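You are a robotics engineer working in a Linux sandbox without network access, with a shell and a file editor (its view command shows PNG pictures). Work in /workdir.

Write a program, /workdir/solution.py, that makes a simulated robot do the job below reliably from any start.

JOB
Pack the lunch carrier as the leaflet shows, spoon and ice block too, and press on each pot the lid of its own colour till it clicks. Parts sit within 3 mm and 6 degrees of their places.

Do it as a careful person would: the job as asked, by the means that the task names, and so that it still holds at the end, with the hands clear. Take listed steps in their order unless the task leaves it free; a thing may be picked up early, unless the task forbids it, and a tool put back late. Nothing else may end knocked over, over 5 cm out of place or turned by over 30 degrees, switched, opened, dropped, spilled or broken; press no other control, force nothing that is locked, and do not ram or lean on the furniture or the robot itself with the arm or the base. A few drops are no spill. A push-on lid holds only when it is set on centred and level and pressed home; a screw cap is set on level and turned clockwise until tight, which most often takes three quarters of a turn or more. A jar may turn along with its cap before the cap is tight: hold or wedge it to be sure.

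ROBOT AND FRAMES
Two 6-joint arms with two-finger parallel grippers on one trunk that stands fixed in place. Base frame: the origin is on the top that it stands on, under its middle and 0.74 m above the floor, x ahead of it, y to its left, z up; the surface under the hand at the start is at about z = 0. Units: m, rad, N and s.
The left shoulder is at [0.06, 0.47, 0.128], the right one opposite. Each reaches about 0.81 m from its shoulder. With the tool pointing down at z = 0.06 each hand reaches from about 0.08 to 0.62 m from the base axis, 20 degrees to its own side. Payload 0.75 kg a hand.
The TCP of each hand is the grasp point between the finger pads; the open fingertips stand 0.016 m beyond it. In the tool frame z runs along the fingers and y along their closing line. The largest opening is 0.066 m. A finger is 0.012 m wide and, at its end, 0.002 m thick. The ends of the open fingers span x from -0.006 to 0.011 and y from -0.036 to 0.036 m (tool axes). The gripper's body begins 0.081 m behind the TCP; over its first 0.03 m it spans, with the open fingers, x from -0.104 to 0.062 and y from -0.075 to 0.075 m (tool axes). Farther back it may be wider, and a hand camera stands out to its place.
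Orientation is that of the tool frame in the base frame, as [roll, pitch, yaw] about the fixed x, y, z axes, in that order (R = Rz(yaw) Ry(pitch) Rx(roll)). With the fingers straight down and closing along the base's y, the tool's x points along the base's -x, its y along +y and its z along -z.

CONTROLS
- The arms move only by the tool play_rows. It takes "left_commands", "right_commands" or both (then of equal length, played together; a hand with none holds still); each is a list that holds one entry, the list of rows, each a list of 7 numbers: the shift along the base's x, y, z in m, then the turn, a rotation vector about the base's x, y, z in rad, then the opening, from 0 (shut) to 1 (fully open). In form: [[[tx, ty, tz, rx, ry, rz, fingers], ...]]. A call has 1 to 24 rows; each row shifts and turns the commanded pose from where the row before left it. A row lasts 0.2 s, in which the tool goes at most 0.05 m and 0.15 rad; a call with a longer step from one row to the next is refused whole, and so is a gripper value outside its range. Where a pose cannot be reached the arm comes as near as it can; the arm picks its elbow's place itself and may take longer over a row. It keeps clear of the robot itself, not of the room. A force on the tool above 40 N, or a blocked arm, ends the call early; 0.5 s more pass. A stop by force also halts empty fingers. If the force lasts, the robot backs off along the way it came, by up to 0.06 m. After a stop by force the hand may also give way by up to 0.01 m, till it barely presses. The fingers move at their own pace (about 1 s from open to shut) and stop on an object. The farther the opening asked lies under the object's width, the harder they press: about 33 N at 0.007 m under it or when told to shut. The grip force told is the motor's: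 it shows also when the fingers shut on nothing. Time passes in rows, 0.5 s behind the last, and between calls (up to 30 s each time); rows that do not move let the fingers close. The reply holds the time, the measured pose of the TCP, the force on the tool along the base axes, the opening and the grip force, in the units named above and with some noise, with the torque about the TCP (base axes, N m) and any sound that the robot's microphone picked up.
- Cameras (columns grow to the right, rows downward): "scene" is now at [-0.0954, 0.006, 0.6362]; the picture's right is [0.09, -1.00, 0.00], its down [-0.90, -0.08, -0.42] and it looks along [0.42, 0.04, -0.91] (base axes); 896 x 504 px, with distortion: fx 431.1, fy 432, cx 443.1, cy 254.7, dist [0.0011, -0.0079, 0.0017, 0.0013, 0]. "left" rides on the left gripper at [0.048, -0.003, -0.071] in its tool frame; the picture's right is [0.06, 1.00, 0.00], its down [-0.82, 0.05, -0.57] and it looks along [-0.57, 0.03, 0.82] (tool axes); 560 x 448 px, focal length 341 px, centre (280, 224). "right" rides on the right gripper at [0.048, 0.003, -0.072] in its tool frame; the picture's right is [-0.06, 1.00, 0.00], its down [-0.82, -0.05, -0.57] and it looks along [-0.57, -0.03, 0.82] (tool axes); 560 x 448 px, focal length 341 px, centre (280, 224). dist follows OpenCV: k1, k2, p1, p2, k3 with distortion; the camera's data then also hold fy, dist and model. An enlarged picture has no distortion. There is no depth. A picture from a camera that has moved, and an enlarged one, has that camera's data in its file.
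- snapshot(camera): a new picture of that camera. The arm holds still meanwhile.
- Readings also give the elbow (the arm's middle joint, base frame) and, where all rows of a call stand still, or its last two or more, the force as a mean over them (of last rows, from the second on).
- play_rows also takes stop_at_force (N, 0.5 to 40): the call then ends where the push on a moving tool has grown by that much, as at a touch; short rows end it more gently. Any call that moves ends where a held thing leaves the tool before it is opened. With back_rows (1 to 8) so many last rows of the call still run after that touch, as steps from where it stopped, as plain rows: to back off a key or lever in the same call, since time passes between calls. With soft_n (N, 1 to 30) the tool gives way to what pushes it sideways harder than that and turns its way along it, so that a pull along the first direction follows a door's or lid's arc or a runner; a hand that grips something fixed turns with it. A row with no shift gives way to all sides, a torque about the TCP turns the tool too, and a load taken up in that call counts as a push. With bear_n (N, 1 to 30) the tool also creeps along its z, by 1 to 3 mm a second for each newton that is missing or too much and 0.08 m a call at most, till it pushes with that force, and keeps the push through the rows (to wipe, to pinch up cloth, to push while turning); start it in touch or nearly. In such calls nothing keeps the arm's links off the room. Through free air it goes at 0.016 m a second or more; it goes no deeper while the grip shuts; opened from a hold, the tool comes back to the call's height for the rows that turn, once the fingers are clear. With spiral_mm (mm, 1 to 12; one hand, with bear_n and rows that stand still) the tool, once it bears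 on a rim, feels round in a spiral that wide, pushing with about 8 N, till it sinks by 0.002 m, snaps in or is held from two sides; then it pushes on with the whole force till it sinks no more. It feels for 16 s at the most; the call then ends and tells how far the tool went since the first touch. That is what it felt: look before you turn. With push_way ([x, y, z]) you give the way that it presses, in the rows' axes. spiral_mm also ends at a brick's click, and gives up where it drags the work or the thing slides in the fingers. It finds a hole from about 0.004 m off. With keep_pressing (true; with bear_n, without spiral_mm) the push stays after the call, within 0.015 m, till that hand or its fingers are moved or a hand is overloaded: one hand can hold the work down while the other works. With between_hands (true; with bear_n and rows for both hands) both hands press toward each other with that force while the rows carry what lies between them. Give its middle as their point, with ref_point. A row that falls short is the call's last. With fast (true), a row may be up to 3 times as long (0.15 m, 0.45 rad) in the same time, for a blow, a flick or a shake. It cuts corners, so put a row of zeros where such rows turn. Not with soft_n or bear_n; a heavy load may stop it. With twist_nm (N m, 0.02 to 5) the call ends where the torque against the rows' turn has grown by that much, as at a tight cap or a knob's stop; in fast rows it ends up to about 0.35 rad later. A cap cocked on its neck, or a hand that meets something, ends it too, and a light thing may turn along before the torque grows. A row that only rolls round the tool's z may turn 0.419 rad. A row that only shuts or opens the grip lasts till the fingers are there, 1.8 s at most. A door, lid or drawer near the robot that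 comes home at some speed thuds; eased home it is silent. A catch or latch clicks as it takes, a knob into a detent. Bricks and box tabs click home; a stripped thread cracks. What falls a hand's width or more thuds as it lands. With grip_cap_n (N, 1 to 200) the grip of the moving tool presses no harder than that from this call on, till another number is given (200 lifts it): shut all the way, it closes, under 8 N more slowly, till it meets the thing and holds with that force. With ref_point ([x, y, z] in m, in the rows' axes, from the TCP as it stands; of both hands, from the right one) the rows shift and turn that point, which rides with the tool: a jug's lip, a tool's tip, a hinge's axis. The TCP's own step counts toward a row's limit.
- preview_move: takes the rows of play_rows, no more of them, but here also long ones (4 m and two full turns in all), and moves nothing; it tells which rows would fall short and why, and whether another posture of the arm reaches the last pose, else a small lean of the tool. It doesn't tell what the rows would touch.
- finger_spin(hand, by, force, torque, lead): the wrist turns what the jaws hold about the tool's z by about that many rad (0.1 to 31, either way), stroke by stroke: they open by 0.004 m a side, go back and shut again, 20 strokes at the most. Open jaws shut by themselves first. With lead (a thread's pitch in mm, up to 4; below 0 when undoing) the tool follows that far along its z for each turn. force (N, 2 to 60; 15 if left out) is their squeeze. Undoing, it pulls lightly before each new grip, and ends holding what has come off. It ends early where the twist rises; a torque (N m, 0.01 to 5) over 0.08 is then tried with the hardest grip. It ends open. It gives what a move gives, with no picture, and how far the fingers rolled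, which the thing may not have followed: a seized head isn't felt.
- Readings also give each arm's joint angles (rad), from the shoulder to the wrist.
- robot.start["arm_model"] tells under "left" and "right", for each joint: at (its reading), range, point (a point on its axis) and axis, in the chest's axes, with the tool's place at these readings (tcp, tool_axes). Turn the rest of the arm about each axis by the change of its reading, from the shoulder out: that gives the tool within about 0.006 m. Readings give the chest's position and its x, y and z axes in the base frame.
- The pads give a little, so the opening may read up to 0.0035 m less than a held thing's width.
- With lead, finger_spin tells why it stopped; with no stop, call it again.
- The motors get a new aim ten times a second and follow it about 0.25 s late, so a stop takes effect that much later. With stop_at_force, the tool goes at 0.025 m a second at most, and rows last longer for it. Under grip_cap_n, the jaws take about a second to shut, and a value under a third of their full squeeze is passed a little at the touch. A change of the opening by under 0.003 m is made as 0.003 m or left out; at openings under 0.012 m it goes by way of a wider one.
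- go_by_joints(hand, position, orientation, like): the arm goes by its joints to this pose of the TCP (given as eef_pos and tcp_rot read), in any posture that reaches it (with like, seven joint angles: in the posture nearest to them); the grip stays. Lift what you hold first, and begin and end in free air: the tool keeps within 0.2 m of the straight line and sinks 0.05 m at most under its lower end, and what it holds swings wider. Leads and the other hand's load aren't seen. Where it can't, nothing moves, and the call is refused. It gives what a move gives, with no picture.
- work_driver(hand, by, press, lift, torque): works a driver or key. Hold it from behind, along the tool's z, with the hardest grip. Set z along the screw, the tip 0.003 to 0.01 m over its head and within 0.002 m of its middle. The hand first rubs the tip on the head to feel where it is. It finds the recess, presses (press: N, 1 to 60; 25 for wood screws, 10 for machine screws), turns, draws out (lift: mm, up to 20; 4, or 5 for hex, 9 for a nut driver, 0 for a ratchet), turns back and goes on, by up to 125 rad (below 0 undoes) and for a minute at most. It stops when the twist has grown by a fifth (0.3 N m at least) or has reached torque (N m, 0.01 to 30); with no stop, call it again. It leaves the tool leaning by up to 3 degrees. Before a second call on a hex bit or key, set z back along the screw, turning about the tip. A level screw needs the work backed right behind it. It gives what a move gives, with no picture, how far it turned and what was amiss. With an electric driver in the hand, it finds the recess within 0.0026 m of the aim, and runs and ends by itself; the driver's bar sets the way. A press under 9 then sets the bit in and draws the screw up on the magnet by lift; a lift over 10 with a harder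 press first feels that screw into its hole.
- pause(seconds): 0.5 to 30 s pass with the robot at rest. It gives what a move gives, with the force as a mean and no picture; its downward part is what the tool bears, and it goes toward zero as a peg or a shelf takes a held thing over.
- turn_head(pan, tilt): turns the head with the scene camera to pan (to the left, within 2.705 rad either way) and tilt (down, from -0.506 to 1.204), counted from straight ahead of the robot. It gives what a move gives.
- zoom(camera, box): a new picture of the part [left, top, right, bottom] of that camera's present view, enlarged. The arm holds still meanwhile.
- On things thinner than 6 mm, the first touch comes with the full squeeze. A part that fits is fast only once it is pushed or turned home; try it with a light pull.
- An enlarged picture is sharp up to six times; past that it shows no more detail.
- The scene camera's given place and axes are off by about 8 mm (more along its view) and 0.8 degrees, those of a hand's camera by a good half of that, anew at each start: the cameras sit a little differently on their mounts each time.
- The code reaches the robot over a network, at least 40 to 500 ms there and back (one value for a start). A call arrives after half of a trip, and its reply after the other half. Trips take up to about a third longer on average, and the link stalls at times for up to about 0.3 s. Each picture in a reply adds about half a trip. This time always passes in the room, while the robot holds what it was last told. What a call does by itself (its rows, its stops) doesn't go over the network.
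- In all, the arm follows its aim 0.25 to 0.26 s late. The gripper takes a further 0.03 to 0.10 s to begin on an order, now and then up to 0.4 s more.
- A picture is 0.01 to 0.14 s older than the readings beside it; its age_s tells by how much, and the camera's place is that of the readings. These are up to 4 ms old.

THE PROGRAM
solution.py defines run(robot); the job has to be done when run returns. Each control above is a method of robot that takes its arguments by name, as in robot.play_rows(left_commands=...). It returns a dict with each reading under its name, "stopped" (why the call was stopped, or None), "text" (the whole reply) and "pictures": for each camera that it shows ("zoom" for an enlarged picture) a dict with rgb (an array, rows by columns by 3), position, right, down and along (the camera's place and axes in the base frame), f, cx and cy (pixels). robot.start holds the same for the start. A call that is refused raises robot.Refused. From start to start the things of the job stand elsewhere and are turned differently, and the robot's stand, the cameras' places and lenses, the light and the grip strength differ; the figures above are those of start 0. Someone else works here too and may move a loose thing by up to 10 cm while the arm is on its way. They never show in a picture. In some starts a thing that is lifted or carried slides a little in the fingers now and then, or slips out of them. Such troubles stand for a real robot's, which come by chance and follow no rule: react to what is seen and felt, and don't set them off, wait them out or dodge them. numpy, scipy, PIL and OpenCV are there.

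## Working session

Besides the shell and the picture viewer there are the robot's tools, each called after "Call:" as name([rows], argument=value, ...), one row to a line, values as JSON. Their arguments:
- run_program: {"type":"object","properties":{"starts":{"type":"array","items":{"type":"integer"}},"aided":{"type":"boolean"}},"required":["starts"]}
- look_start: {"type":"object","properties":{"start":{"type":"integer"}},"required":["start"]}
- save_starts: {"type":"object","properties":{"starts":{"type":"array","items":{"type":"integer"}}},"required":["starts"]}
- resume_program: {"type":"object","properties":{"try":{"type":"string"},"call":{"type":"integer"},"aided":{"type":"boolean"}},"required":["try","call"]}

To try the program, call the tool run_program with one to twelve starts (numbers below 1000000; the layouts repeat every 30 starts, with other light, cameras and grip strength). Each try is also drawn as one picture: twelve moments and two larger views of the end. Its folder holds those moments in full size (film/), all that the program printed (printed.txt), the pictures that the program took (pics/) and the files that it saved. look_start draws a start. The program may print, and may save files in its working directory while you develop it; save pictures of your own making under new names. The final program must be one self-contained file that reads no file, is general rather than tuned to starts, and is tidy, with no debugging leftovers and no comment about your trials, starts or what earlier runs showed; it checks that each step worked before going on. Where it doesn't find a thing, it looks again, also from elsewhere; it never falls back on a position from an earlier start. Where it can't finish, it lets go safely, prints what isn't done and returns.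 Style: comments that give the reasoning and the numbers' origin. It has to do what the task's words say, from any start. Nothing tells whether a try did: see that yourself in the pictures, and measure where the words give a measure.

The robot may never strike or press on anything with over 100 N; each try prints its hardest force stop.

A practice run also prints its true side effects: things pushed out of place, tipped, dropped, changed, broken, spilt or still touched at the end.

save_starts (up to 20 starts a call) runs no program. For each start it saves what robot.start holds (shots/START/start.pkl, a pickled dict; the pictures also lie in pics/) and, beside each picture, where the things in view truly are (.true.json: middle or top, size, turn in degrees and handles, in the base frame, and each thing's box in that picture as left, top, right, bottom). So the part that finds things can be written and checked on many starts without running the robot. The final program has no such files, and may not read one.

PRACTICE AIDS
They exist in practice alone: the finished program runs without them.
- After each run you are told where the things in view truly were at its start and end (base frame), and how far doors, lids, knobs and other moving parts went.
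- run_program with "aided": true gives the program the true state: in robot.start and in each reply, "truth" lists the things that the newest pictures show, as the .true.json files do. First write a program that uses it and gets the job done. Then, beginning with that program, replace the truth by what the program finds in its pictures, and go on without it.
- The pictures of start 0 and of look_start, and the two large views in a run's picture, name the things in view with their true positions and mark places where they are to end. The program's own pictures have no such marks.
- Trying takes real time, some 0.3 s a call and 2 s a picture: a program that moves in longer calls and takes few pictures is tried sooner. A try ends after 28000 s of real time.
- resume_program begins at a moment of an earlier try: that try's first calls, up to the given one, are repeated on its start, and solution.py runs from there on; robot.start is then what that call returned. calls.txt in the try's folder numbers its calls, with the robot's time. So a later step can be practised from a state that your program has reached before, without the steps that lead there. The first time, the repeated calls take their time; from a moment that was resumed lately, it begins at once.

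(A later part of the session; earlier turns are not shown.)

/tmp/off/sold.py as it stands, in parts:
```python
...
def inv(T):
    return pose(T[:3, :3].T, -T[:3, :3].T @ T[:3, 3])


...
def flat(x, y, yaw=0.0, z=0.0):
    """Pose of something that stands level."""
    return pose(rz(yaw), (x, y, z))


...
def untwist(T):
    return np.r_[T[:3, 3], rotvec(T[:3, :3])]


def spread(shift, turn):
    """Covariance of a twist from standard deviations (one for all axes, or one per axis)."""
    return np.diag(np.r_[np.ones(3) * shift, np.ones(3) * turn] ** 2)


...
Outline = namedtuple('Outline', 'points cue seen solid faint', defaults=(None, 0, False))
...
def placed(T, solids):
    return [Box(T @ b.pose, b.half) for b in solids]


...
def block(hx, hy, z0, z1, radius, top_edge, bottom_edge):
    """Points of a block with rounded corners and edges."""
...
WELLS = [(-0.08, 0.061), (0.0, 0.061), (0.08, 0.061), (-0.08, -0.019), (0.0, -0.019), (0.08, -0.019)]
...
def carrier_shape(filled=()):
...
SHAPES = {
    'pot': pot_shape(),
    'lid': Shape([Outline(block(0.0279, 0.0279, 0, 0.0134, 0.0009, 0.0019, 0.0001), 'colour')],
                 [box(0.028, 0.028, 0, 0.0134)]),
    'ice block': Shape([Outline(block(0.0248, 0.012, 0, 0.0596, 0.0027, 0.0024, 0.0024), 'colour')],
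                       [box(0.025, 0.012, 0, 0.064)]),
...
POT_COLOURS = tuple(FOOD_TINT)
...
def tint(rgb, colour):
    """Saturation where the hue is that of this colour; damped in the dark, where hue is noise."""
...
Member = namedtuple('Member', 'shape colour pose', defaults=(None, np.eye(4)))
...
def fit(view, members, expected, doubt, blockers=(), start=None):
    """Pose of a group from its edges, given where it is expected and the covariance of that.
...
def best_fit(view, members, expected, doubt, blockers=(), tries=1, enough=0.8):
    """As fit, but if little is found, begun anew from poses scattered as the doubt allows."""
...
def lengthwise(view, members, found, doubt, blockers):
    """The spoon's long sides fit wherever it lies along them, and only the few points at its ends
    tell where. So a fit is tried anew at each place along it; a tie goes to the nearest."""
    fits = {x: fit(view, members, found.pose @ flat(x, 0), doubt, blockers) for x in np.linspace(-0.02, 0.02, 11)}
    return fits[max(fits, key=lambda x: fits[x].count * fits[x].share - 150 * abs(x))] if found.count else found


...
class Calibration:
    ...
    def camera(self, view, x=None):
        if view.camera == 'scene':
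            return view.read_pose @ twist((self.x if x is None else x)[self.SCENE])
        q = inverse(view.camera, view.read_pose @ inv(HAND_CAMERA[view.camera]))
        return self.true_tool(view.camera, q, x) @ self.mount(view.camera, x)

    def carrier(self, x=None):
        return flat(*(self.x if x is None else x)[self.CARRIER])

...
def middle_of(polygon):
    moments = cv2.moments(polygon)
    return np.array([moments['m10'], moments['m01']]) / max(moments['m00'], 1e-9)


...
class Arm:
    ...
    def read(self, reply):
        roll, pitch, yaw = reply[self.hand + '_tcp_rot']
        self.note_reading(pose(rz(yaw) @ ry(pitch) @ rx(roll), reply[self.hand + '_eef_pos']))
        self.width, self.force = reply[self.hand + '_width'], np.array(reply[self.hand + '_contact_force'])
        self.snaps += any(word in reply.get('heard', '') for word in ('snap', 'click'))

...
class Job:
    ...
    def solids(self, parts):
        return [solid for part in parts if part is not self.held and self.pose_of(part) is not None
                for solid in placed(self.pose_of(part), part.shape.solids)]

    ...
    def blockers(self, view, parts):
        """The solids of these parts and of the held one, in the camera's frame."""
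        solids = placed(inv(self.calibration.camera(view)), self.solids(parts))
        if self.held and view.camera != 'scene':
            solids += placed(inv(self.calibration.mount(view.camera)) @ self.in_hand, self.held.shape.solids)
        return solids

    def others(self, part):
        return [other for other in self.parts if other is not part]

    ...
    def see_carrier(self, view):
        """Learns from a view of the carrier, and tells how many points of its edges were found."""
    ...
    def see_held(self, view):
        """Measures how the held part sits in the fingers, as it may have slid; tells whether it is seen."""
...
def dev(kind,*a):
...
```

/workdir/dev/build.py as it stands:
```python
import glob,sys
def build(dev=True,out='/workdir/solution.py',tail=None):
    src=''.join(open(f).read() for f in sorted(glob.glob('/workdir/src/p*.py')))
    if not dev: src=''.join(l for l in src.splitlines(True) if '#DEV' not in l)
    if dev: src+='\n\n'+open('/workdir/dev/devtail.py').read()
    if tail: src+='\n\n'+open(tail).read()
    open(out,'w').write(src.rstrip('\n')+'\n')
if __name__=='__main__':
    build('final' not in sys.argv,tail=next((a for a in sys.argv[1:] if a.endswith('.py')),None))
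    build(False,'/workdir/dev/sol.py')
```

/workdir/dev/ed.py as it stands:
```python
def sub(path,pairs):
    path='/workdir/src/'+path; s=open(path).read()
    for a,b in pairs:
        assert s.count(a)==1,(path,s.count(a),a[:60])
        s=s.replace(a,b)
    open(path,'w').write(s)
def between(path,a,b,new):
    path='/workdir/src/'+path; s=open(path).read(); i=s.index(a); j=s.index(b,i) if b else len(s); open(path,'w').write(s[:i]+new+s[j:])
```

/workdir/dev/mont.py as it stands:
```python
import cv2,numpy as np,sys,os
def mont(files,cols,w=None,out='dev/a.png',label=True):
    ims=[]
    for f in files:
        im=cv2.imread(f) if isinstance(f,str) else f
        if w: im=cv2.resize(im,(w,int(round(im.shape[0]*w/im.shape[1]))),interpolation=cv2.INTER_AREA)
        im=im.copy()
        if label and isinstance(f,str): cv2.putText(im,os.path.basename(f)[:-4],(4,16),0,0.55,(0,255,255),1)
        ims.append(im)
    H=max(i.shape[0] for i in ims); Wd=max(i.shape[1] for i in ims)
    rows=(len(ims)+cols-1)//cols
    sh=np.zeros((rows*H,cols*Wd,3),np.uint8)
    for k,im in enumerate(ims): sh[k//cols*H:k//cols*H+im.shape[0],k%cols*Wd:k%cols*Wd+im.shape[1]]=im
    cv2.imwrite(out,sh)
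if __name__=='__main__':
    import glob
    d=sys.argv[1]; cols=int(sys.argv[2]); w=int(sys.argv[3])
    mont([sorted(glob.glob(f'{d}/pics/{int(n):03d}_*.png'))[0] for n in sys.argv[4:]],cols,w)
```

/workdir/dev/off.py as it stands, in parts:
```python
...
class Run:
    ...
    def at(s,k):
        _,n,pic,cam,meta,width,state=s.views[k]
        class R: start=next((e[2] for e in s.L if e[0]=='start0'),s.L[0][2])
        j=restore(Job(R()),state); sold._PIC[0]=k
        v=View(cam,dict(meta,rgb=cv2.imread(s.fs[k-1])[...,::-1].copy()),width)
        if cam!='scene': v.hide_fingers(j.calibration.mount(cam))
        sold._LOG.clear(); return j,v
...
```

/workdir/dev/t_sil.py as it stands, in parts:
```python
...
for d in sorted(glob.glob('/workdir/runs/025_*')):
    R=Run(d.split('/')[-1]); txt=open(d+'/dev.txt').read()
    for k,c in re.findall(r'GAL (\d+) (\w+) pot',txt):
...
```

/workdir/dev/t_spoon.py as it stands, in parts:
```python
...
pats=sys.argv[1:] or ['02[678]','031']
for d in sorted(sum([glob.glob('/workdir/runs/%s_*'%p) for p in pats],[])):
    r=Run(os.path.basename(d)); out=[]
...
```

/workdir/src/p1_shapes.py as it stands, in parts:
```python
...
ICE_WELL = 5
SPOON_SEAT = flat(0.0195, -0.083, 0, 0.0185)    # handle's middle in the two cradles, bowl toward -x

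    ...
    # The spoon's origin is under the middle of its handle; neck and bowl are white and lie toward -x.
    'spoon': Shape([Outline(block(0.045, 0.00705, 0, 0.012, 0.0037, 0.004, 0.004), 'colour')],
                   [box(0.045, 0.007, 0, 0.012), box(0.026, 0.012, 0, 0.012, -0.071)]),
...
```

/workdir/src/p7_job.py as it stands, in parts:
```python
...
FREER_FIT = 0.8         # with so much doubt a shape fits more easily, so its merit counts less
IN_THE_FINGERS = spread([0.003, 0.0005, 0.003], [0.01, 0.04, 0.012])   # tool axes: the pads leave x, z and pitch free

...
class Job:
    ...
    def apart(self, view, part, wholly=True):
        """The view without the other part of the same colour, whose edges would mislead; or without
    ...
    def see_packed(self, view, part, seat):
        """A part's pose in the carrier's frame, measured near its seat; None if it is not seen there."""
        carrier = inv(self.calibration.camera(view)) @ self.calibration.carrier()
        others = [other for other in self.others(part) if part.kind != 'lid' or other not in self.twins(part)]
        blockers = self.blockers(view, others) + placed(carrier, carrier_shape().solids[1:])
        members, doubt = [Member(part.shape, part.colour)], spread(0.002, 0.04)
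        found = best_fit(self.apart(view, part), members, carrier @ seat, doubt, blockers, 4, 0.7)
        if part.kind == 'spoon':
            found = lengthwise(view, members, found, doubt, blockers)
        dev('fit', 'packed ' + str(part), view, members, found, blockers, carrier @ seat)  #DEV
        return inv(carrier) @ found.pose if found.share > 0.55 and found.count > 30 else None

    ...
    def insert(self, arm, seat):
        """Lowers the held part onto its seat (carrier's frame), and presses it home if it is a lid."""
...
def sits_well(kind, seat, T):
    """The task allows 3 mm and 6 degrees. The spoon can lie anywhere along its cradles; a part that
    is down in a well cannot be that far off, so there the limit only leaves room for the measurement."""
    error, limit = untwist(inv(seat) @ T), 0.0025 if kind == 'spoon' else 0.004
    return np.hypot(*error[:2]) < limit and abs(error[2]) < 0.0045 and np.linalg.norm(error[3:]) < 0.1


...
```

View /workdir/start0/pics/000_scene.png

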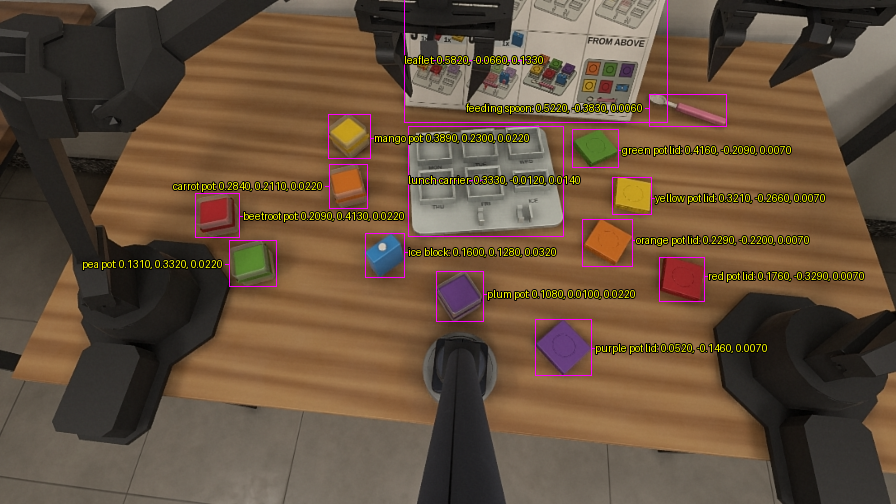

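```bash
cd /workdir; ls; ls dev; ls start0 start0/pics; cat src/p3_belief.py
```

```text
__pycache__
dev
pics
runs
shots
solution.py
src
start0
a.png
b.png
bak
build.py
cal0.pkl
car0.py
car1.pkl
car1.py
col0.py
cr0.py
data.py
devtail.py
ed.py
exp_drop.py
exp_flip.py
explib.py
fing0.py
fr0.py
fr1.py
hyp.pkl
kin.py
kin0.py
kin1.py
lag.py
leaf0.py
mont.py
off.py
parts0.py
plot.py
pot0.py
rep.py
replay.py
resume.py
s2.py
sheet.py
sheet0.png
sheet1.png
sheet2.png
sheet3.png
sheet4.png
show.py
show2.py
sol.py
t1.py
t_find.py
t_hue.py
t_hue2.py
t_hyp.py
t_loc.py
t_log.py
t_loop.py
t_loose.py
t_one.py
t_plan.py
t_plan2.py
t_sat.py
t_score.py
t_search.py
t_sil.py
t_sp2.py
t_spoon.py
v0.py
viz.py
x1.py
x2.py
start0:
pics

start0/pics:
000_left.json
000_left.png
000_right.json
000_right.png
000_scene.json
000_scene.png
# ---------------------------------------------------------------- what is known of the robot's errors

class Calibration:
    """Kalman filter over the errors of both arms and all cameras, and the carrier's pose.

    An arm's error is six joint offsets and a shift of its foot; they explain what its camera sees
    to about 0.3 mm. The rest is a small twist of the tool that fades as the arm moves on.
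    """
    SIZE = 21
    JOINTS, FOOT, MOUNT, LOCAL = slice(0, 6), slice(6, 9), slice(9, 15), slice(15, 21)
    SCENE, CARRIER = slice(42, 48), slice(48, 51)
    LOCAL_DOUBT = spread(0.0007, 0.004)

    def __init__(self):
        arm = np.r_[[0.03] * 6, [0.003] * 3, [0.004] * 3, [0.008] * 3, np.sqrt(np.diag(self.LOCAL_DOUBT))]
        self.x = np.zeros(51)
        self.P = np.diag(np.r_[arm, arm, [0.006, 0.006, 0.01], [0.012] * 3, [0.02] * 3] ** 2)

    def indices(self, hand):
        return np.arange(self.SIZE) + (0 if hand == 'left' else self.SIZE)

    def true_tool(self, hand, q, x=None):
        """Where the tool truly is when its joints read q."""
        errors = (self.x if x is None else x)[self.indices(hand)]
        return pose(p=errors[self.FOOT]) @ forward(hand, q + errors[self.JOINTS]) @ twist(errors[self.LOCAL])

    def joints_for(self, hand, T):
        """What the joints must read for the tool truly to be at T."""
        errors = self.x[self.indices(hand)]
        return inverse(hand, pose(p=-errors[self.FOOT]) @ T @ inv(twist(errors[self.LOCAL]))) - errors[self.JOINTS]

    def mount(self, hand, x=None):
        return HAND_CAMERA[hand] @ twist((self.x if x is None else x)[self.indices(hand)][self.MOUNT])

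    def camera(self, view, x=None):
        if view.camera == 'scene':
            return view.read_pose @ twist((self.x if x is None else x)[self.SCENE])
        q = inverse(view.camera, view.read_pose @ inv(HAND_CAMERA[view.camera]))
        return self.true_tool(view.camera, q, x) @ self.mount(view.camera, x)

    def carrier(self, x=None):
        return flat(*(self.x if x is None else x)[self.CARRIER])

    def reset_carrier(self, T, doubt):
        self.x[self.CARRIER] = T[0, 3], T[1, 3], yaw_of(T)
        self.P[self.CARRIER, :] = self.P[:, self.CARRIER] = 0
        self.loosen_carrier(doubt)

    def loosen_carrier(self, doubt):
        self.P[self.CARRIER, self.CARRIER] += np.diag([doubt, doubt, doubt / 0.15]) ** 2

    def moved(self, hand, before, after):
        """The local error fades over some 0.15 m or 1 rad."""
        change = untwist(inv(before) @ after)
        kept = np.exp(-np.linalg.norm(change[:3]) / 0.15 - np.linalg.norm(change[3:]) - 0.02)
        local = self.indices(hand)[self.LOCAL]
        self.x[local] *= kept
        self.P[local, :] *= kept
        self.P[:, local] *= kept
        self.P[np.ix_(local, local)] += (1 - kept ** 2) * self.LOCAL_DOUBT

    def jacobian(self, relation, x):
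        back = inv(relation(x))
        return np.array([untwist(back @ relation(x + 1e-6 * unit)) for unit in np.eye(len(x))]).T / 1e-6

    def expect(self, relation):
        """Pose and covariance of relation(x): some group's pose in some camera's frame."""
        J = self.jacobian(relation, self.x)
        return relation(self.x), J @ self.P @ J.T + spread(0.0003, 0.002)

    def learn(self, relation, found, free=0.0):
        """Iterated update from a fit. `free` is the covariance of the group's own pose, where that
        is not part of the state. No fit is trusted beyond 0.2 mm and 2 mrad."""
        soften = np.linalg.inv(np.eye(6) + found.info @ (spread(0.0002, 0.002) + free))
        info, pull, x = soften @ found.info, soften @ found.pull, self.x
        for _ in range(3):
            J = self.jacobian(relation, x)
            gain = self.P @ J.T @ np.linalg.inv(np.eye(6) + info @ J @ self.P @ J.T)
            x = self.x + gain @ (pull - info @ (untwist(inv(found.pose) @ relation(x)) + J @ (self.x - x)))
        P = self.P - gain @ info @ J @ self.P
        self.x, self.P = x, (P + P.T) / 2
```

```bash
cd /workdir; python - <<'E'
import cv2,numpy as np
ims=[cv2.imread('runs/031_start%d/pics/006_zoom.png'%s) for s in (243,240)]
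import glob
ims=[]
for s in (243,236):
    f=sorted(glob.glob('runs/031_start%d/pics/*zoom.png'%s))[0]; ims.append(cv2.imread(f))
print([i.shape for i in ims])
cv2.imwrite('dev/a.png',np.vstack([cv2.resize(i,None,fx=1.3,fy=1.3,interpolation=cv2.INTER_CUBIC) for i in ims]))
E
```

```text
[(506, 896, 3), (506, 896, 3)]
```

View /workdir/dev/a.png

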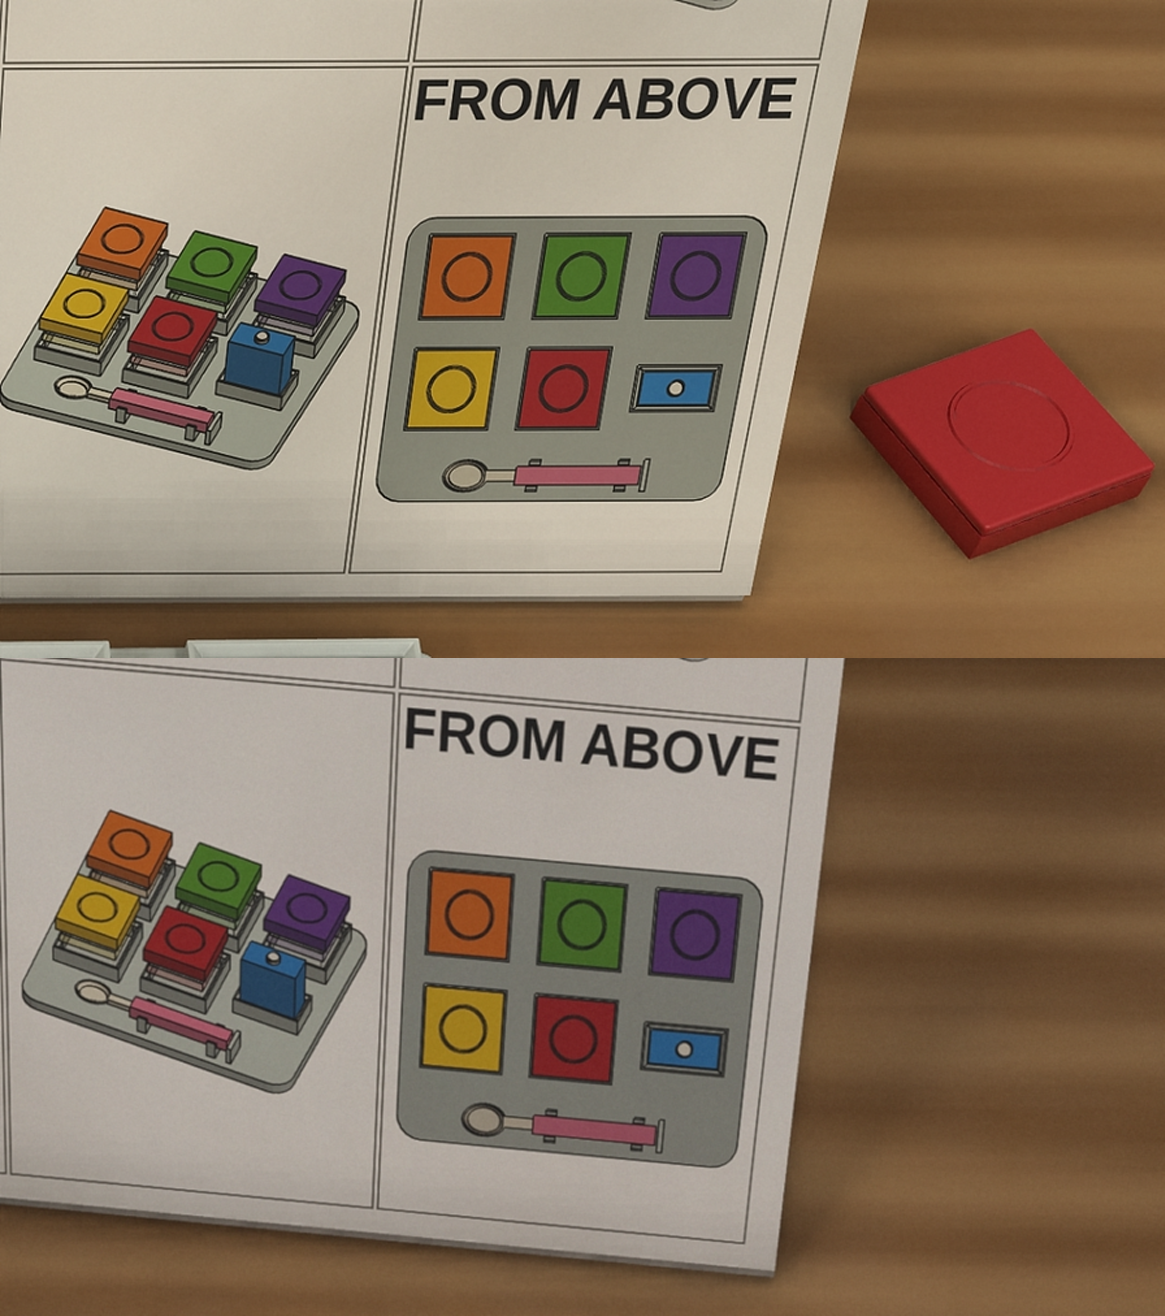

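```bash
cd /workdir; cat > dev/t_leafsp.py <<'E'
from off import *
import glob
outs=[]
for s in (243,236,240,234,238,241):
    f=sorted(glob.glob('/workdir/runs/031_start%d/pics/*zoom.png'%s))[0]; im=cv2.imread(f); rgb=im[...,::-1].astype(np.float32)
    cs=[]
    for c in POT_COLOURS+('blue',):
        m=np.uint8(tint(cv2.GaussianBlur(rgb,(0,0),.7),c)>(0.55 if c in('orange','red','yellow') else 0.25)); m=cv2.morphologyEx(m,cv2.MORPH_CLOSE,np.ones((5,5)))
        for k in cv2.findContours(m,cv2.RETR_EXTERNAL,cv2.CHAIN_APPROX_NONE)[0]:
            h=cv2.convexHull(k); a=cv2.contourArea(h)
            if 900<a<7000: cs.append((*middle_of(np.float32(h[:,0])),a,c))
    # the group nearest the picture's middle
    pts=[]
    for c in POT_COLOURS+('blue',):
        q=[p for p in cs if p[3]==c]; pts.append(min(q,key=lambda p:np.hypot(p[0]-470,p[1]-253)))
    P=np.array([p[:2] for p in pts]); 
    import itertools
    best=None
    for perm in itertools.permutations(range(5)):
        W=np.array([WELLS[i] for i in perm]+[WELLS[5]])*1e3; A=np.c_[W,np.ones(6)]; M,res,*_=np.linalg.lstsq(A,P,rcond=None)
        if best is None or res.sum()<best[0]: best=res.sum(),W
    H,_=cv2.findHomography(best[1],P)
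    S=np.array([[1/6,0,-130],[0,-1/6,-62],[0,0,1]])
    o=cv2.warpPerspective(im,H@S,(1560,270),flags=cv2.INTER_CUBIC|cv2.WARP_INVERSE_MAP)
    g=cv2.cvtColor(o,cv2.COLOR_BGR2GRAY).astype(float); row=int((83-62)*6); prof=g[row-12:row+12].mean(0)
    from scipy.signal import find_peaks
    pk,_=find_peaks(-prof,prominence=8); print(s,round(best[0],1),(pk/6-130).round(1))
    for x in (-25.5,64.5): cv2.line(o,(int((x+130)*6),0),(int((x+130)*6),40),(255,255,0),1)
    outs.append(o)
cv2.imwrite('/workdir/dev/a.png',np.vstack(outs[:3]))
E
cd dev; python t_leafsp.py
```

```text
243 3.2 [-125.  -122.   -76.2  -72.8  -69.8  -49.   -47.2  -28.   -24.7   -2.5   65.    70.5  121.5  124.5]
236 2.6 [-124.7  -76.7  -72.8  -47.7  -29.   -24.7   65.8   70.5  124.5]
240 2.9 [-124.7 -115.3  -76.7  -72.8  -59.3  -48.5  -31.8  -24.7   66.3   70.7   81.7  124.8]
234 3.4 [-124.8  -80.5  -76.7  -73.   -48.7  -24.8   65.5   70.5  124.7]
238 2.1 [-124.7  -80.7  -76.7  -72.7  -69.2  -49.   -47.2  -43.5  -24.7   66.2   70.5  121.7  124.7]
241 2.6 [-124.5  -76.2  -72.8  -55.5  -48.8  -47.2  -24.7   66.3   70.5  124.7]
```

View /workdir/dev/a.png

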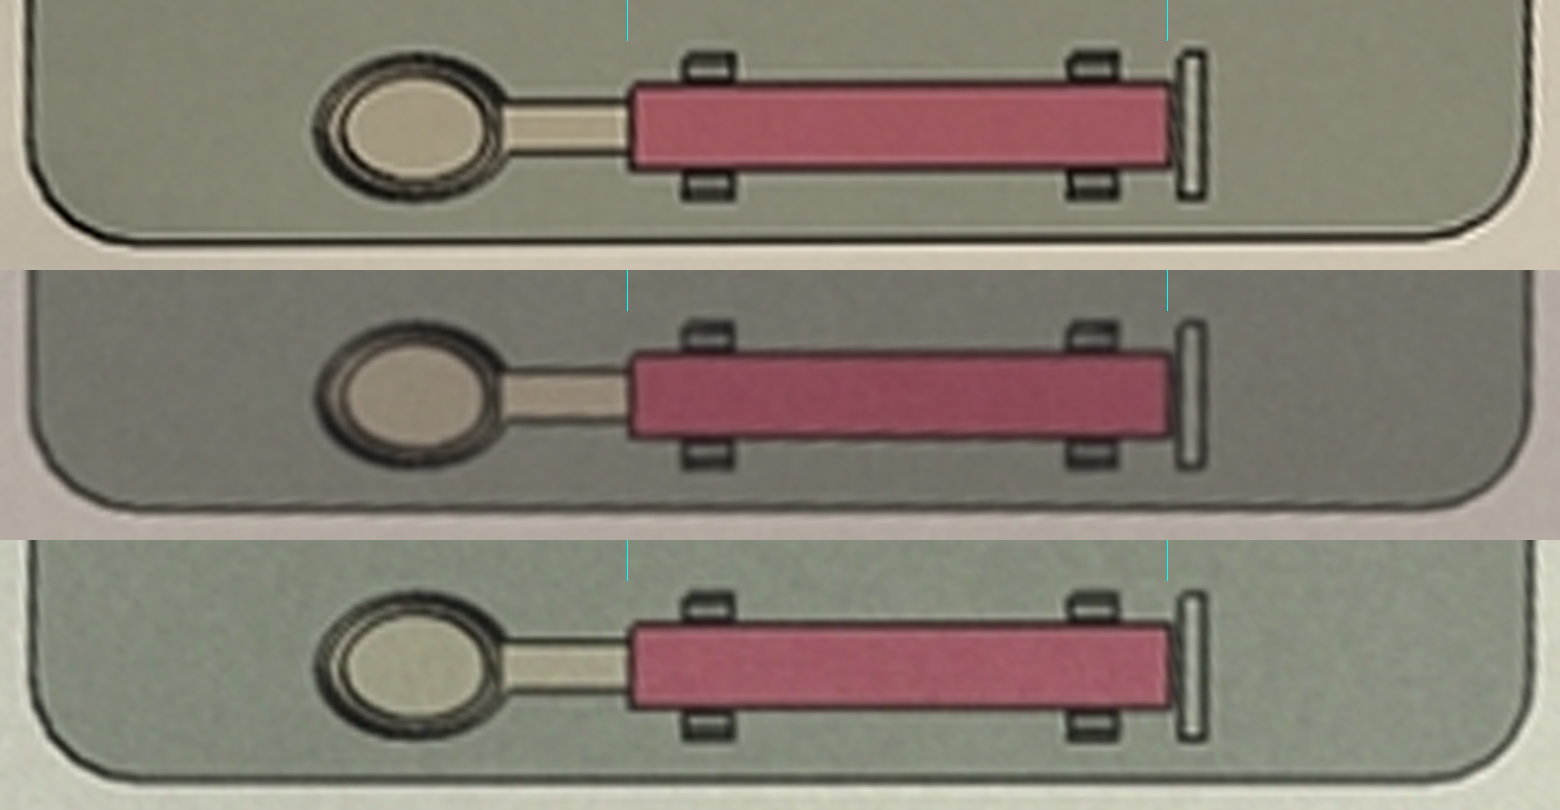

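```bash
cd /workdir; cat src/p6_arm.py; sed -n 1,60p src/p0_geom.py | grep -n -A6 "def spread"
```

```text
# ---------------------------------------------------------------- moving an arm

BRISK, STEADY, SLOW = 0.045, 0.012, 0.006      # lengths of a row


def trailing(hand, q):
    """By how much each joint trails its command, as measured in free air: a sag, which at the shoulder
    grows with the reach, and friction's play, which counts against the way the joint last turned."""
    reach = np.linalg.norm(forward(hand, q)[:2, 3] - shoulder(hand)[:2])
    return (np.array([0, 0.015 - 0.057 * reach, 0.011, 0, -0.023, 0]),
            np.array([0.0023, 0.004 + 0.017 * reach, 0.007, 0.0033, 0.0035, 0.003]))


class Arm:
    """Moves the tool to true poses: it undoes the learnt errors and leads each joint by what it trails."""

    def __init__(self, robot, hand, calibration):
        self.robot, self.hand, self.calibration = robot, hand, calibration
        self.slack = np.zeros(6)        # where in its play each joint is, from -1 to 1
        self.q, self.opening, self.snaps = None, FULL_OPENING, 0
        self.read(robot.start)
        # The camera's given place is a constant step away from where the tool's reading puts it.
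        camera = forward(hand, self.q) @ HAND_CAMERA[hand]
        self.picture_offset = robot.start['pictures'][hand]['position'] - camera[:3, 3]

    @property
    def tool(self):
        return self.calibration.true_tool(self.hand, self.q)

    def read(self, reply):
        roll, pitch, yaw = reply[self.hand + '_tcp_rot']
        self.note_reading(pose(rz(yaw) @ ry(pitch) @ rx(roll), reply[self.hand + '_eef_pos']))
        self.width, self.force = reply[self.hand + '_width'], np.array(reply[self.hand + '_contact_force'])
        self.snaps += any(word in reply.get('heard', '') for word in ('snap', 'click'))

    def note_reading(self, T):
        if self.q is not None:
            self.calibration.moved(self.hand, forward(self.hand, self.q), T)
        self.q = inverse(self.hand, T)

    def look(self):
        picture = dict(self.robot.snapshot(camera=self.hand)['pictures'][self.hand])
        picture['position'] = picture['position'] - self.picture_offset
        view = View(self.hand, picture, self.width)
        view.hide_fingers(self.calibration.mount(self.hand))
        before = self.q
        self.note_reading(view.read_pose @ inv(HAND_CAMERA[self.hand]))     # the joints creep on at rest
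        self.slack = np.clip(self.slack + (before - self.q) / trailing(self.hand, self.q)[1], -1, 1)
        return view

    def play(self, rows, **options):
        """Plays rows of shift and turn; tells why they were stopped, if they were."""
        for first in range(0, len(rows), 24):
            commands = [[*map(float, row), self.opening / FULL_OPENING] for row in rows[first:first + 24]]
            reply = self.robot.play_rows(**{self.hand + '_commands': [commands]}, **options)
            self.read(reply)
            if reply['stopped']:
                return reply['stopped']
        return None

    def command(self, q, slack):
        """The commanded pose under which the joints come to rest at q."""
        sag, play = trailing(self.hand, q)
        return forward(self.hand, q + sag + slack * play)

    def follow(self, way, step, **options):
        """Goes through these poses in rows no longer than step."""
        start, q, slack, rows = self.q, self.q, self.slack, []
        command = self.command(q, slack)
        for T in way:
            ahead = self.calibration.joints_for(self.hand, T)
            slack = slack + (np.sign(ahead - q) - slack) * np.minimum(1, np.abs(ahead - q) / 0.003)
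            q = ahead
            for following in straight(command, self.command(q, slack), step):
                rows.append(np.r_[following[:3, 3] - command[:3, 3], rotvec(following[:3, :3] @ command[:3, :3].T)])
                command = following
        stopped = self.play(rows + [np.zeros(6)], **options)
        if stopped:
            # A stop takes the command back along its way, mostly downward, to where the tool has got.
            command, (sag, play) = self.command(self.q, slack), trailing(self.hand, self.q)
            command[2, 3] = forward(self.hand, self.q)[2, 3]
            slack = (inverse(self.hand, command) - self.q - sag) / play
        elif len(way) <= 2:
            slack = slack + (self.q - start) / 0.002      # over a short way no joint turns back
        self.slack = np.clip(slack, -1, 1)
        dev('move', self.hand, q - self.q, self.miss(way[-1]), len(rows), stopped, self.force)  #DEV
        return stopped

    def go(self, way, step=BRISK):
        """As follow, through free air."""
        stopped = self.follow(way, step)
        if stopped or np.linalg.norm(self.miss(way[-1])[:3]) > 0.04:
            raise Trouble(stopped or f'the {self.hand} arm fell short')

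    def go_straight(self, goal, step):
        self.go(straight(self.tool, goal, 0.02), step)

    def feel(self, goal, force):
        """Goes slowly toward a pose till the push grows by this force."""
        self.follow(straight(self.tool, goal, 0.02), SLOW, stop_at_force=force)

    def lower(self, goal, force):
        """Feels its way down. Friction can feign a touch, so only a harder push that gets nowhere is one."""
        for extra in (0, 0, 3, 6, 6):
            before = self.tool[2, 3]
            self.feel(goal, force + extra)
            if self.miss(goal)[2] > -0.004 or (extra == 6 and before - self.tool[2, 3] < 0.001):
                break

    def seek(self):
        """From a touch on a rim, feels round for the hole and sinks into it."""
        self.play([np.zeros(6)], bear_n=8, spiral_mm=5, push_way=[0, 0, -1])
        self.slack = np.zeros(6)

    def miss(self, goal):
        """Shift and turn, in base axes, that the tool still lacks."""
        tool = self.tool
        return np.r_[goal[:3, 3] - tool[:3, 3], rotvec(goal[:3, :3] @ tool[:3, :3].T)]

    def settle(self, goal, within):
        """Creeps down to a pose till it is within so much sideways. Each correction also sinks a
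        little, so that the shoulder, which has the most play, need not turn back."""
        self.go_straight(raised(goal, 0.006), SLOW)
        for _ in range(6):
            miss = self.miss(goal)
            if np.hypot(*miss[:2]) < within and abs(miss[2]) < 0.004 and np.linalg.norm(miss[3:]) < 0.02:
                break
            self.go_straight(raised(goal, np.clip(-miss[2] - 0.002, -0.001, 0.003)), SLOW)

    def set_opening(self, opening):
        self.opening = opening
        self.play([np.zeros(6)] * 2)
```

```bash
cd /workdir; cat > dev/t_sp3.py <<'E'
from off import *
import glob
np.set_printoptions(linewidth=220,suppress=True)
seat=flat(0.02,-0.083,0,0.018)
truth={'026_1':-.7,'026_2':-.6,'026_3':.5,'026_5':1.5,'026_6':-1.8,'026_7':-.3,'027_10':-.3,'027_2':.3,'027_3':2.5,'027_5':-.5,'027_9':-1.7}
W=float(sys.argv[1]); SHAPES['spoon'].outlines[0]=Outline(block(0.045,W,0,0.012,0.0037,0.004,0.004),'colour')
H=[];D=[]
for d in sorted(sum([glob.glob('/workdir/runs/%s_*'%p) for p in ['02[678]','031']],[])):
    r=Run(os.path.basename(d)); out=[]; done=set(); name=os.path.basename(d).replace('start',''); first=True; xs=[]
    for e in r.L:
        if e[0]!='fit' or 'spoon' not in e[2] or e[3]>len(r.fs) or e[3] in done: continue
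        k=e[3]; done.add(k)
        j,v=r.at(k); sp=[p for p in j.parts if p.kind=='spoon'][0]; sp.shape=SHAPES['spoon']
        if e[2].startswith('held') and first:
            first=False; b=j.in_hand.copy()
            for _ in range(3): j.see_held(v)
            H.append(untwist(inv(b)@j.in_hand)*1e3)
        elif e[2].startswith('packed'):
            j.see_carrier(v); C=inv(j.calibration.camera(v))@j.calibration.carrier()
            bl=j.blockers(v,j.others(sp))+placed(C,carrier_shape().solids[1:]); m=[Member(sp.shape,'pink')]; doubt=spread([.002,.002,.0002],[.002,.002,.03])
            f=lengthwise(v,m,fit(v,m,C@seat,doubt,bl),doubt,bl); t=untwist(inv(C@seat)@f.pose)*1e3
            out.append(('P' if v.camera!='scene' else 'A')+' %.2f n%d %4.1f %4.1f %4.1f s%.1f'%(f.share,f.count,*t[:3],1e3/np.sqrt(f.info[0,0]+1))); xs.append(t[0])
    if len(xs)>1: D.append(xs[0]-xs[1])
    if len(sys.argv)>2: print(name,' | '.join(out),' truth',truth[name]-.5 if name in truth else '')
H=np.array(H); print('held drift median',np.median(H,axis=0).round(2),'mad',np.median(abs(H-np.median(H,axis=0)),axis=0).round(2),'P-A',np.median(D).round(2),np.median(abs(D-np.median(D))).round(2))
E
cd dev; python t_sp3.py 0.007 v & python t_sp3.py 0.0069; wait
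```

```text
held drift median [ 0.09 -0.01 -0.04  0.01 -1.93 -0.67] mad [0.29 0.03 0.26 0.05 3.18 2.84] P-A 0.2 0.23
026_1 P 1.00 n98 -1.4  1.2  0.0 s0.3 | A 0.98 n100 -1.6  0.9 -0.0 s0.3 | A 0.98 n100 -1.6  0.8 -0.0 s0.3  truth -1.2
026_2 P 0.89 n78  1.7  0.3  0.0 s0.3 | A 1.00 n91  1.9 -0.1 -0.0 s0.5 | A 0.99 n93 -0.9 -0.5 -0.0 s0.5  truth -1.1
026_3 P 0.98 n62  0.9 -0.7  0.0 s0.3 | A 1.00 n104  0.6 -1.2 -0.0 s0.3 | A 0.99 n103  0.6 -1.2 -0.0 s0.3 | A 1.00 n103  2.0 -1.3 -0.0 s0.3  truth 0.0
026_5 P 0.90 n80  0.9  0.1 -0.0 s0.3 | A 1.00 n103  1.9 -0.3 -0.0 s0.3 | A 1.00 n103  1.9 -0.3 -0.0 s0.3  truth 1.0
026_6 P 0.90 n66 -0.6  0.0  0.0 s0.5 | A 0.98 n53 -1.2  0.3 -0.0 s0.3 | A 0.98 n54 -2.1  0.3 -0.0 s0.3  truth -2.3
026_7 P 0.82 n42  0.4  1.0  0.0 s0.3 | A 1.00 n61 -0.2  1.0 -0.0 s0.4 | A 1.00 n61 -0.2  0.9 -0.0 s0.4  truth -0.8
027_10 P 0.91 n97 -0.3  0.0  0.0 s0.4 | A 0.99 n84 -0.7 -0.2 -0.0 s0.3 | A 1.00 n85 -0.6 -0.2 -0.0 s0.3  truth -0.8
027_2 P 0.89 n85 -0.8 -0.0 -0.0 s0.2 | A 1.00 n97 -1.0 -0.5 -0.0 s0.4 | A 0.99 n96 -0.5 -0.4 -0.0 s0.5  truth -0.2
027_3 P 0.88 n75  1.4 -0.2 -0.0 s0.3 | A 1.00 n103  1.0 -0.5 -0.0 s0.3 | A 1.00 n103  1.4 -0.5 -0.0 s0.4  truth 2.0
027_5 P 0.88 n82 -0.7  0.2  0.0 s0.3 | A 1.00 n107 -0.9 -0.1 -0.0 s0.3 | A 1.00 n107 -0.9 -0.1 -0.0 s0.3  truth -1.0
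027_8   truth 
027_9 P 0.90 n71 -1.4 -0.5 -0.0 s0.3 | A 1.00 n101 -1.3 -0.8 -0.0 s0.3 | A 1.00 n102 -1.4 -0.7 -0.0 s0.3  truth -2.2
028_222 P 0.95 n70  0.7 -0.3 -0.0 s0.3 | A 1.00 n68  0.3 -0.4 -0.0 s0.2 | A 0.99 n67  0.4 -0.4 -0.0 s0.2  truth 
028_223 P 0.88 n82 -2.0  0.2  0.0 s0.3 | A 1.00 n103 -2.5 -0.1 -0.0 s0.6 | A 1.00 n100 -1.1 -0.0 -0.0 s1.3  truth 
028_224 P 0.93 n81 -0.3  1.0  0.0 s0.3 | A 1.00 n109 -0.7  0.6 -0.0 s0.3 | A 0.99 n108 -0.7  0.6 -0.0 s0.3  truth 
028_225 P 0.88 n77  1.2  0.3 -0.0 s0.4 | A 1.00 n98  1.5 -0.0 -0.0 s0.5 | A 1.00 n98  1.6  0.0 -0.0 s0.5  truth 
028_226 P 0.89 n83 -0.8 -0.1  0.0 s0.3 | A 1.00 n106 -1.1 -0.1 -0.0 s0.3 | A 1.00 n106 -1.1 -0.1 -0.0 s0.3  truth 
028_227 P 0.94 n130 -0.6  0.6 -0.1 s0.4 | A 0.93 n76  0.3  0.8 -0.0 s0.5 | A 0.88 n72 -1.0  1.0 -0.0 s0.5  truth 
028_228 P 0.90 n75  1.2  0.5 -0.0 s0.4 | A 0.99 n103  1.7  0.2 -0.0 s0.3 | A 1.00 n104  1.4  0.2 -0.0 s0.4  truth 
028_229 P 0.98 n123  0.6  0.1 -0.0 s0.4 | A 0.90 n64 -0.3  0.0  0.0 s0.4 | A 0.93 n64  2.0 -0.0 -0.0 s0.4  truth 
028_230 P 0.99 n140  0.5 -0.1 -0.0 s0.5 | A 1.00 n71 -0.6 -0.1  0.0 s0.4 | A 1.00 n71 -0.6 -0.1  0.0 s0.4  truth 
028_231 P 0.90 n102  1.3 -0.3  0.0 s0.2 | A 1.00 n108  1.0 -0.6 -0.0 s0.3 | A 1.00 n107  0.9 -0.6 -0.0 s0.3  truth 
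028_232 P 0.92 n110  1.3  1.0  0.0 s0.3 | A 0.99 n105  1.8  0.7 -0.0 s0.3 | A 1.00 n105  0.7  0.7 -0.0 s0.3  truth 
028_233 P 0.94 n81 -0.5  1.3 -0.0 s0.3 | A 1.00 n107 -0.5  0.9 -0.0 s0.3 | A 0.99 n106 -0.4  0.9 -0.0 s0.3  truth 
031_234 P 0.88 n66 -1.3 -0.5 -0.0 s0.4 | A 1.00 n111 -1.4 -1.0 -0.1 s0.3 | A 1.00 n111 -1.3 -0.7 -0.0 s0.3  truth 
031_235 P 0.90 n72 -0.6  1.3  0.0 s0.3 | A 1.00 n61 -1.0  1.2 -0.0 s0.3 | A 1.00 n61 -1.1  1.2 -0.0 s0.3  truth 
031_236 P 1.00 n118 -0.3  0.8 -0.0 s0.5 | A 0.79 n56 -0.3  1.1 -0.0 s0.4 | A 0.82 n58 -0.4  1.1 -0.0 s0.4  truth 
031_237 P 0.94 n100 -2.3  0.7  0.1 s0.5 | A 0.94 n101 -2.3  0.4 -0.0 s0.4 | A 0.98 n107 -2.0  0.4 -0.0 s0.4  truth 
031_238 P 1.00 n105 -1.7 -0.5 -0.0 s0.5 | A 0.74 n53 -1.9 -0.5 -0.0 s0.4 | A 0.68 n49 -1.9 -0.5 -0.0 s0.4  truth 
031_239 P 0.96 n72 -0.7 -0.0 -0.0 s0.5 | A 1.00 n96 -0.5 -0.2 -0.0 s0.3 | A 1.00 n96 -0.5 -0.2 -0.0 s0.3  truth 
031_240 P 0.94 n130  1.1  0.4  0.1 s0.4 | A 1.00 n93  0.4 -0.0 -0.0 s0.3 | A 1.00 n93  0.5  0.0 -0.0 s0.3  truth 
031_241 P 0.88 n72 -0.1  0.5  0.0 s0.3 | A 0.99 n99 -0.7  0.0 -0.0 s0.3 | A 1.00 n100 -0.5  0.0 -0.0 s0.3  truth 
031_242 P 0.91 n109  1.0  0.1  0.1 s0.4 | A 0.99 n92  0.7 -0.0 -0.0 s0.5 | A 0.99 n92  0.8  0.1 -0.0 s0.5  truth 
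031_243 P 0.72 n108  8.4  0.4  0.1 s0.3 | A 1.00 n105 10.5  2.9 -0.0 s0.3 | A 0.99 n105 10.6  3.1 -0.0 s0.3  truth 
031_244 P 0.89 n89  0.0  0.5 -0.1 s0.2 | A 0.99 n94  0.1  0.3 -0.0 s0.3 | A 1.00 n90  0.1  0.3 -0.0 s0.3  truth 
031_245 P 0.92 n79  0.5  1.0  0.0 s0.3 | A 1.00 n109  0.0  0.4 -0.0 s0.3 | A 1.00 n109 -0.0  0.5 -0.0 s0.3  truth 
held drift median [-0.12  0.   -0.7   0.01  1.19 -0.31] mad [0.43 0.04 0.31 0.06 4.49 3.15] P-A 0.25 0.24
```

```bash
cd /workdir; python - <<'E'
import sys; sys.path.insert(0,'/workdir/dev')
from ed import *
sub('p1_shapes.py',[("SPOON_SEAT = flat(0.0195, -0.083, 0, 0.0185)    # handle's middle in the two cradles, bowl toward -x",
"SPOON_SEAT = flat(0.02, -0.083, 0, 0.018)       # as the leaflet draws it: bowl toward -x, 1.5 mm from the end stop"),
("block(0.045, 0.00705, 0, 0.012","block(0.045, 0.0069, 0, 0.012")])
sub('p7_job.py',[("""        members, doubt = [Member(part.shape, part.colour)], spread(0.002, 0.04)
        found = best_fit(self.apart(view, part), members, carrier @ seat, doubt, blockers, 4, 0.7)
""","""        members, doubt = [Member(part.shape, part.colour)], IN_THE_CRADLES if part.kind == 'spoon' else IN_A_WELL
        found = best_fit(self.apart(view, part), members, carrier @ seat, doubt, blockers, 4, 0.7)
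"""),
("""IN_THE_FINGERS = spread(""","""IN_A_WELL = spread(0.002, 0.04)
# The handle is too slim for its size to tell its height. If it is not down, that shows as a shift instead.
IN_THE_CRADLES = spread([0.002, 0.002, 0.0002], [0.002, 0.002, 0.03])
IN_THE_FINGERS = spread("""),
("limit = untwist(inv(seat) @ T), 0.0025 if kind == 'spoon' else 0.004","limit = untwist(inv(seat) @ T), 0.0023 if kind == 'spoon' else 0.004")])
E
cat > dev/t_sp4.py <<'E'
from off import *
import glob,re
rows=[]
for d in sorted(sum([glob.glob('/workdir/runs/%s_*'%p) for p in ['02[678]','031']],[])):
    r=Run(os.path.basename(d)); es=[e for e in r.L if e[0]=='fit' and e[2]=='packed pink spoon']
    if not es or '243' in d: continue
    j,v=r.at(es[0][3]); sp=[p for p in j.parts if p.kind=='spoon'][0]; sp.shape=SHAPES['spoon']; j.see_carrier(v); s=j.see_packed(v,sp,SPOON_SEAT); t=untwist(inv(SPOON_SEAT)@s)*1e3
    txt=open(d+'/dev.txt').read(); txt=txt[txt.rindex('MOVE pink spoon'):]; txt=txt[:txt.index('packed pink spoon')]
    g=lambda key: np.array(re.findall(key+r' \[(.*?)\]',txt)[-1].split(),float)
    C=j.calibration.carrier()[:3,:3]; dn=-C.T@g('down')[:3]; hv=-C.T@g('hover')[:3]
    drift=sum(float(x.split()[0]) for x in re.findall(r'fit held pink spoon pic\d+ \S+ n\d+ d \[(.*?)\]',txt))
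    rows.append((t[0]+.5,dn[0],hv[0],drift,t[1],dn[1]))
rows=np.array(rows); print(rows.round(1)[:, :4].T); print(np.corrcoef(rows.T)[0].round(2),rows.std(0).round(2),(rows[:,0]-rows[:,1]).std().round(2),(rows[:,0]-rows[:,1]).mean().round(2))
E
cd dev; python t_sp4.py
```

```text
[[-1.   2.2  1.2  1.6 -0.1  0.7  0.2 -0.3  2.1 -0.2 -0.8  1.1 -1.3  0.2  1.9 -0.7 -0.4  1.9  1.1  0.6  1.7  1.6  0.3 -0.7 -0.2  0.5 -2.1 -1.2  0.5  1.6  0.6  1.3  0.5  0.8]
 [-0.8  1.   0.4 -0.1  0.   0.6 -0.3  0.3  1.  -1.7 -0.3  0.5 -1.1 -0.7 -1.9 -0.9 -0.3  0.7 -0.5  1.5  0.3  0.5  0.1 -1.5 -1.  -0.6 -0.8 -0.2 -0.5  0.8 -0.3  1.3  0.4  0.2]
 [-0.  -0.3 -0.7  0.4  0.1 -0.5 -0.1 -0.6  1.   0.5 -0.3  0.2 -0.1  1.   0.6  0.8  0.2  0.6 -0.5 -0.7 -0.7 -0.1  0.8  0.4  0.3 -0.  -0.1 -0.8 -0.5  0.3 -0.4  0.2  0.2 -0.7]
 [ 0.4 -0.8 -0.6 -1.  -0.3 -0.5 -0.4  0.5 -0.4 -0.9  0.3 -0.8  0.6 -0.7 -2.6 -0.6 -0.7 -0.6 -1.8  0.4 -0.3 -0.6 -1.2 -0.3 -1.2 -0.4 -0.7  0.6  2.4 -0.4 -1.5 -1.  -0.6 -1.1]]
[ 1.    0.53  0.1  -0.36 -0.06 -0.14] [1.07 0.82 0.51 0.83 0.55 0.66] 0.94 0.56
```

```bash
cd /workdir; cat dev/resume.py; cat dev/exp_flip.py | head -40; python dev/resume.py 031_start243 341
```

```text
"""resume.py RUN CALL [exp.py] : solution.py that restores the job's state logged at CALL (a mark, else a view) and goes on"""
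import sys; sys.path.insert(0,'/workdir/dev')
import pickle,base64,build
from show import rundir
L=pickle.load(open(rundir(sys.argv[1])+'/log.pkl','rb')); n=int(sys.argv[2])
st=[e[-1] for e in L if e[0]=='mark' and e[1]==n] or [e[-1] for e in L if e[0]=='view' and e[1]==n]
start=next((e[2] for e in L if e[0]=='start0'),L[0][2])
blob=base64.b64encode(pickle.dumps((start,st[-1]))).decode()
t=f'''
import base64 as _b64
def _run(robot):
    robot.start,s=_pk.loads(_b64.b64decode("{blob}")); _LOG.append(('start0',0,robot.start))
    job=restore(Job(robot),s); experiment(job)
def experiment(job): job.do()
'''+(open(sys.argv[3]).read() if len(sys.argv)>3 else '')
open('/tmp/tail.py','w').write(t); build.build(True,tail='/tmp/tail.py')
def tip(job,part,turn=np.pi/2):
    ob=job.obstacles(part); moves=[]
    for hand,q,way,t in product(hands_near(part.pose),range(4),(-1,1),(.6,.75,.9)):
        g=grasp_of(part.kind,part.pose,hand,q,way*t)
        if g:
            new=tool_pose((0,0,0),0,way*(t-turn))@inv(g.tool)
            if lean_of(new)>lean_of(part.pose)+1: moves.append(Move(holding_cost(job.calibration,part.kind,part.pose,g,ob)+2*abs(t-turn/2),g,new))
    m=min(moves,key=lambda m:m.cost); a=put_aside(job.calibration,part.kind,m.grasp,m.target,ob)
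    dev('say','TIP',str(part),m.grasp.hand,round(m.cost,1),round(a.cost,1),a.target[:3,3].round(3))
    if m.cost>10 or a.cost>10: raise Trouble('no room')
    arm=job.take_over(m.grasp.hand); job.pick(arm,part,m.grasp)
    try: job.set_down(arm,a.target)
    except Trouble as e:
        if job.held: raise
        dev('say','T',e)
    if lean_of(a.target)>2.5:
        part.pose=a.target; c=apply(a.target,SHAPES[part.kind].solids[0].pose[:3,3])[:2]; b=np.arctan2(*(c-shoulder(arm.hand)[:2])[::-1]); arm.opening=.066
        for h,z in ((0,.115),(.9,.075)):
            job.travel(arm,tool_pose((*(c-.012*rz(b+h)[:2,0]),z),b+h)); v=arm.look(); dev('say','GAL',v.pic,str(part))
def _run(robot):
    job=Job(robot); job.survey(); P=job.parts
    for k in (0,1,2,3,4,5,7,8):
        try: tip(job,P[k]); tip(job,P[k])
        except (Trouble,ValueError) as e:
            dev('say','TROUBLE',e)
            for arm in job.arms.values(): arm.set_opening(.066)
            job.held=None
    for arm in job.arms.values(): job.park(arm)
    v=job.scene_view(); dev('say','SCENE',v.pic)
    for p in P[:10]:
        if p.handled: z=job.enlarged(v,p.pose[:3,3]+ring(.07,.07,0)); dev('say','GAL',z.pic,str(p))
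    dev('mark','end')
```

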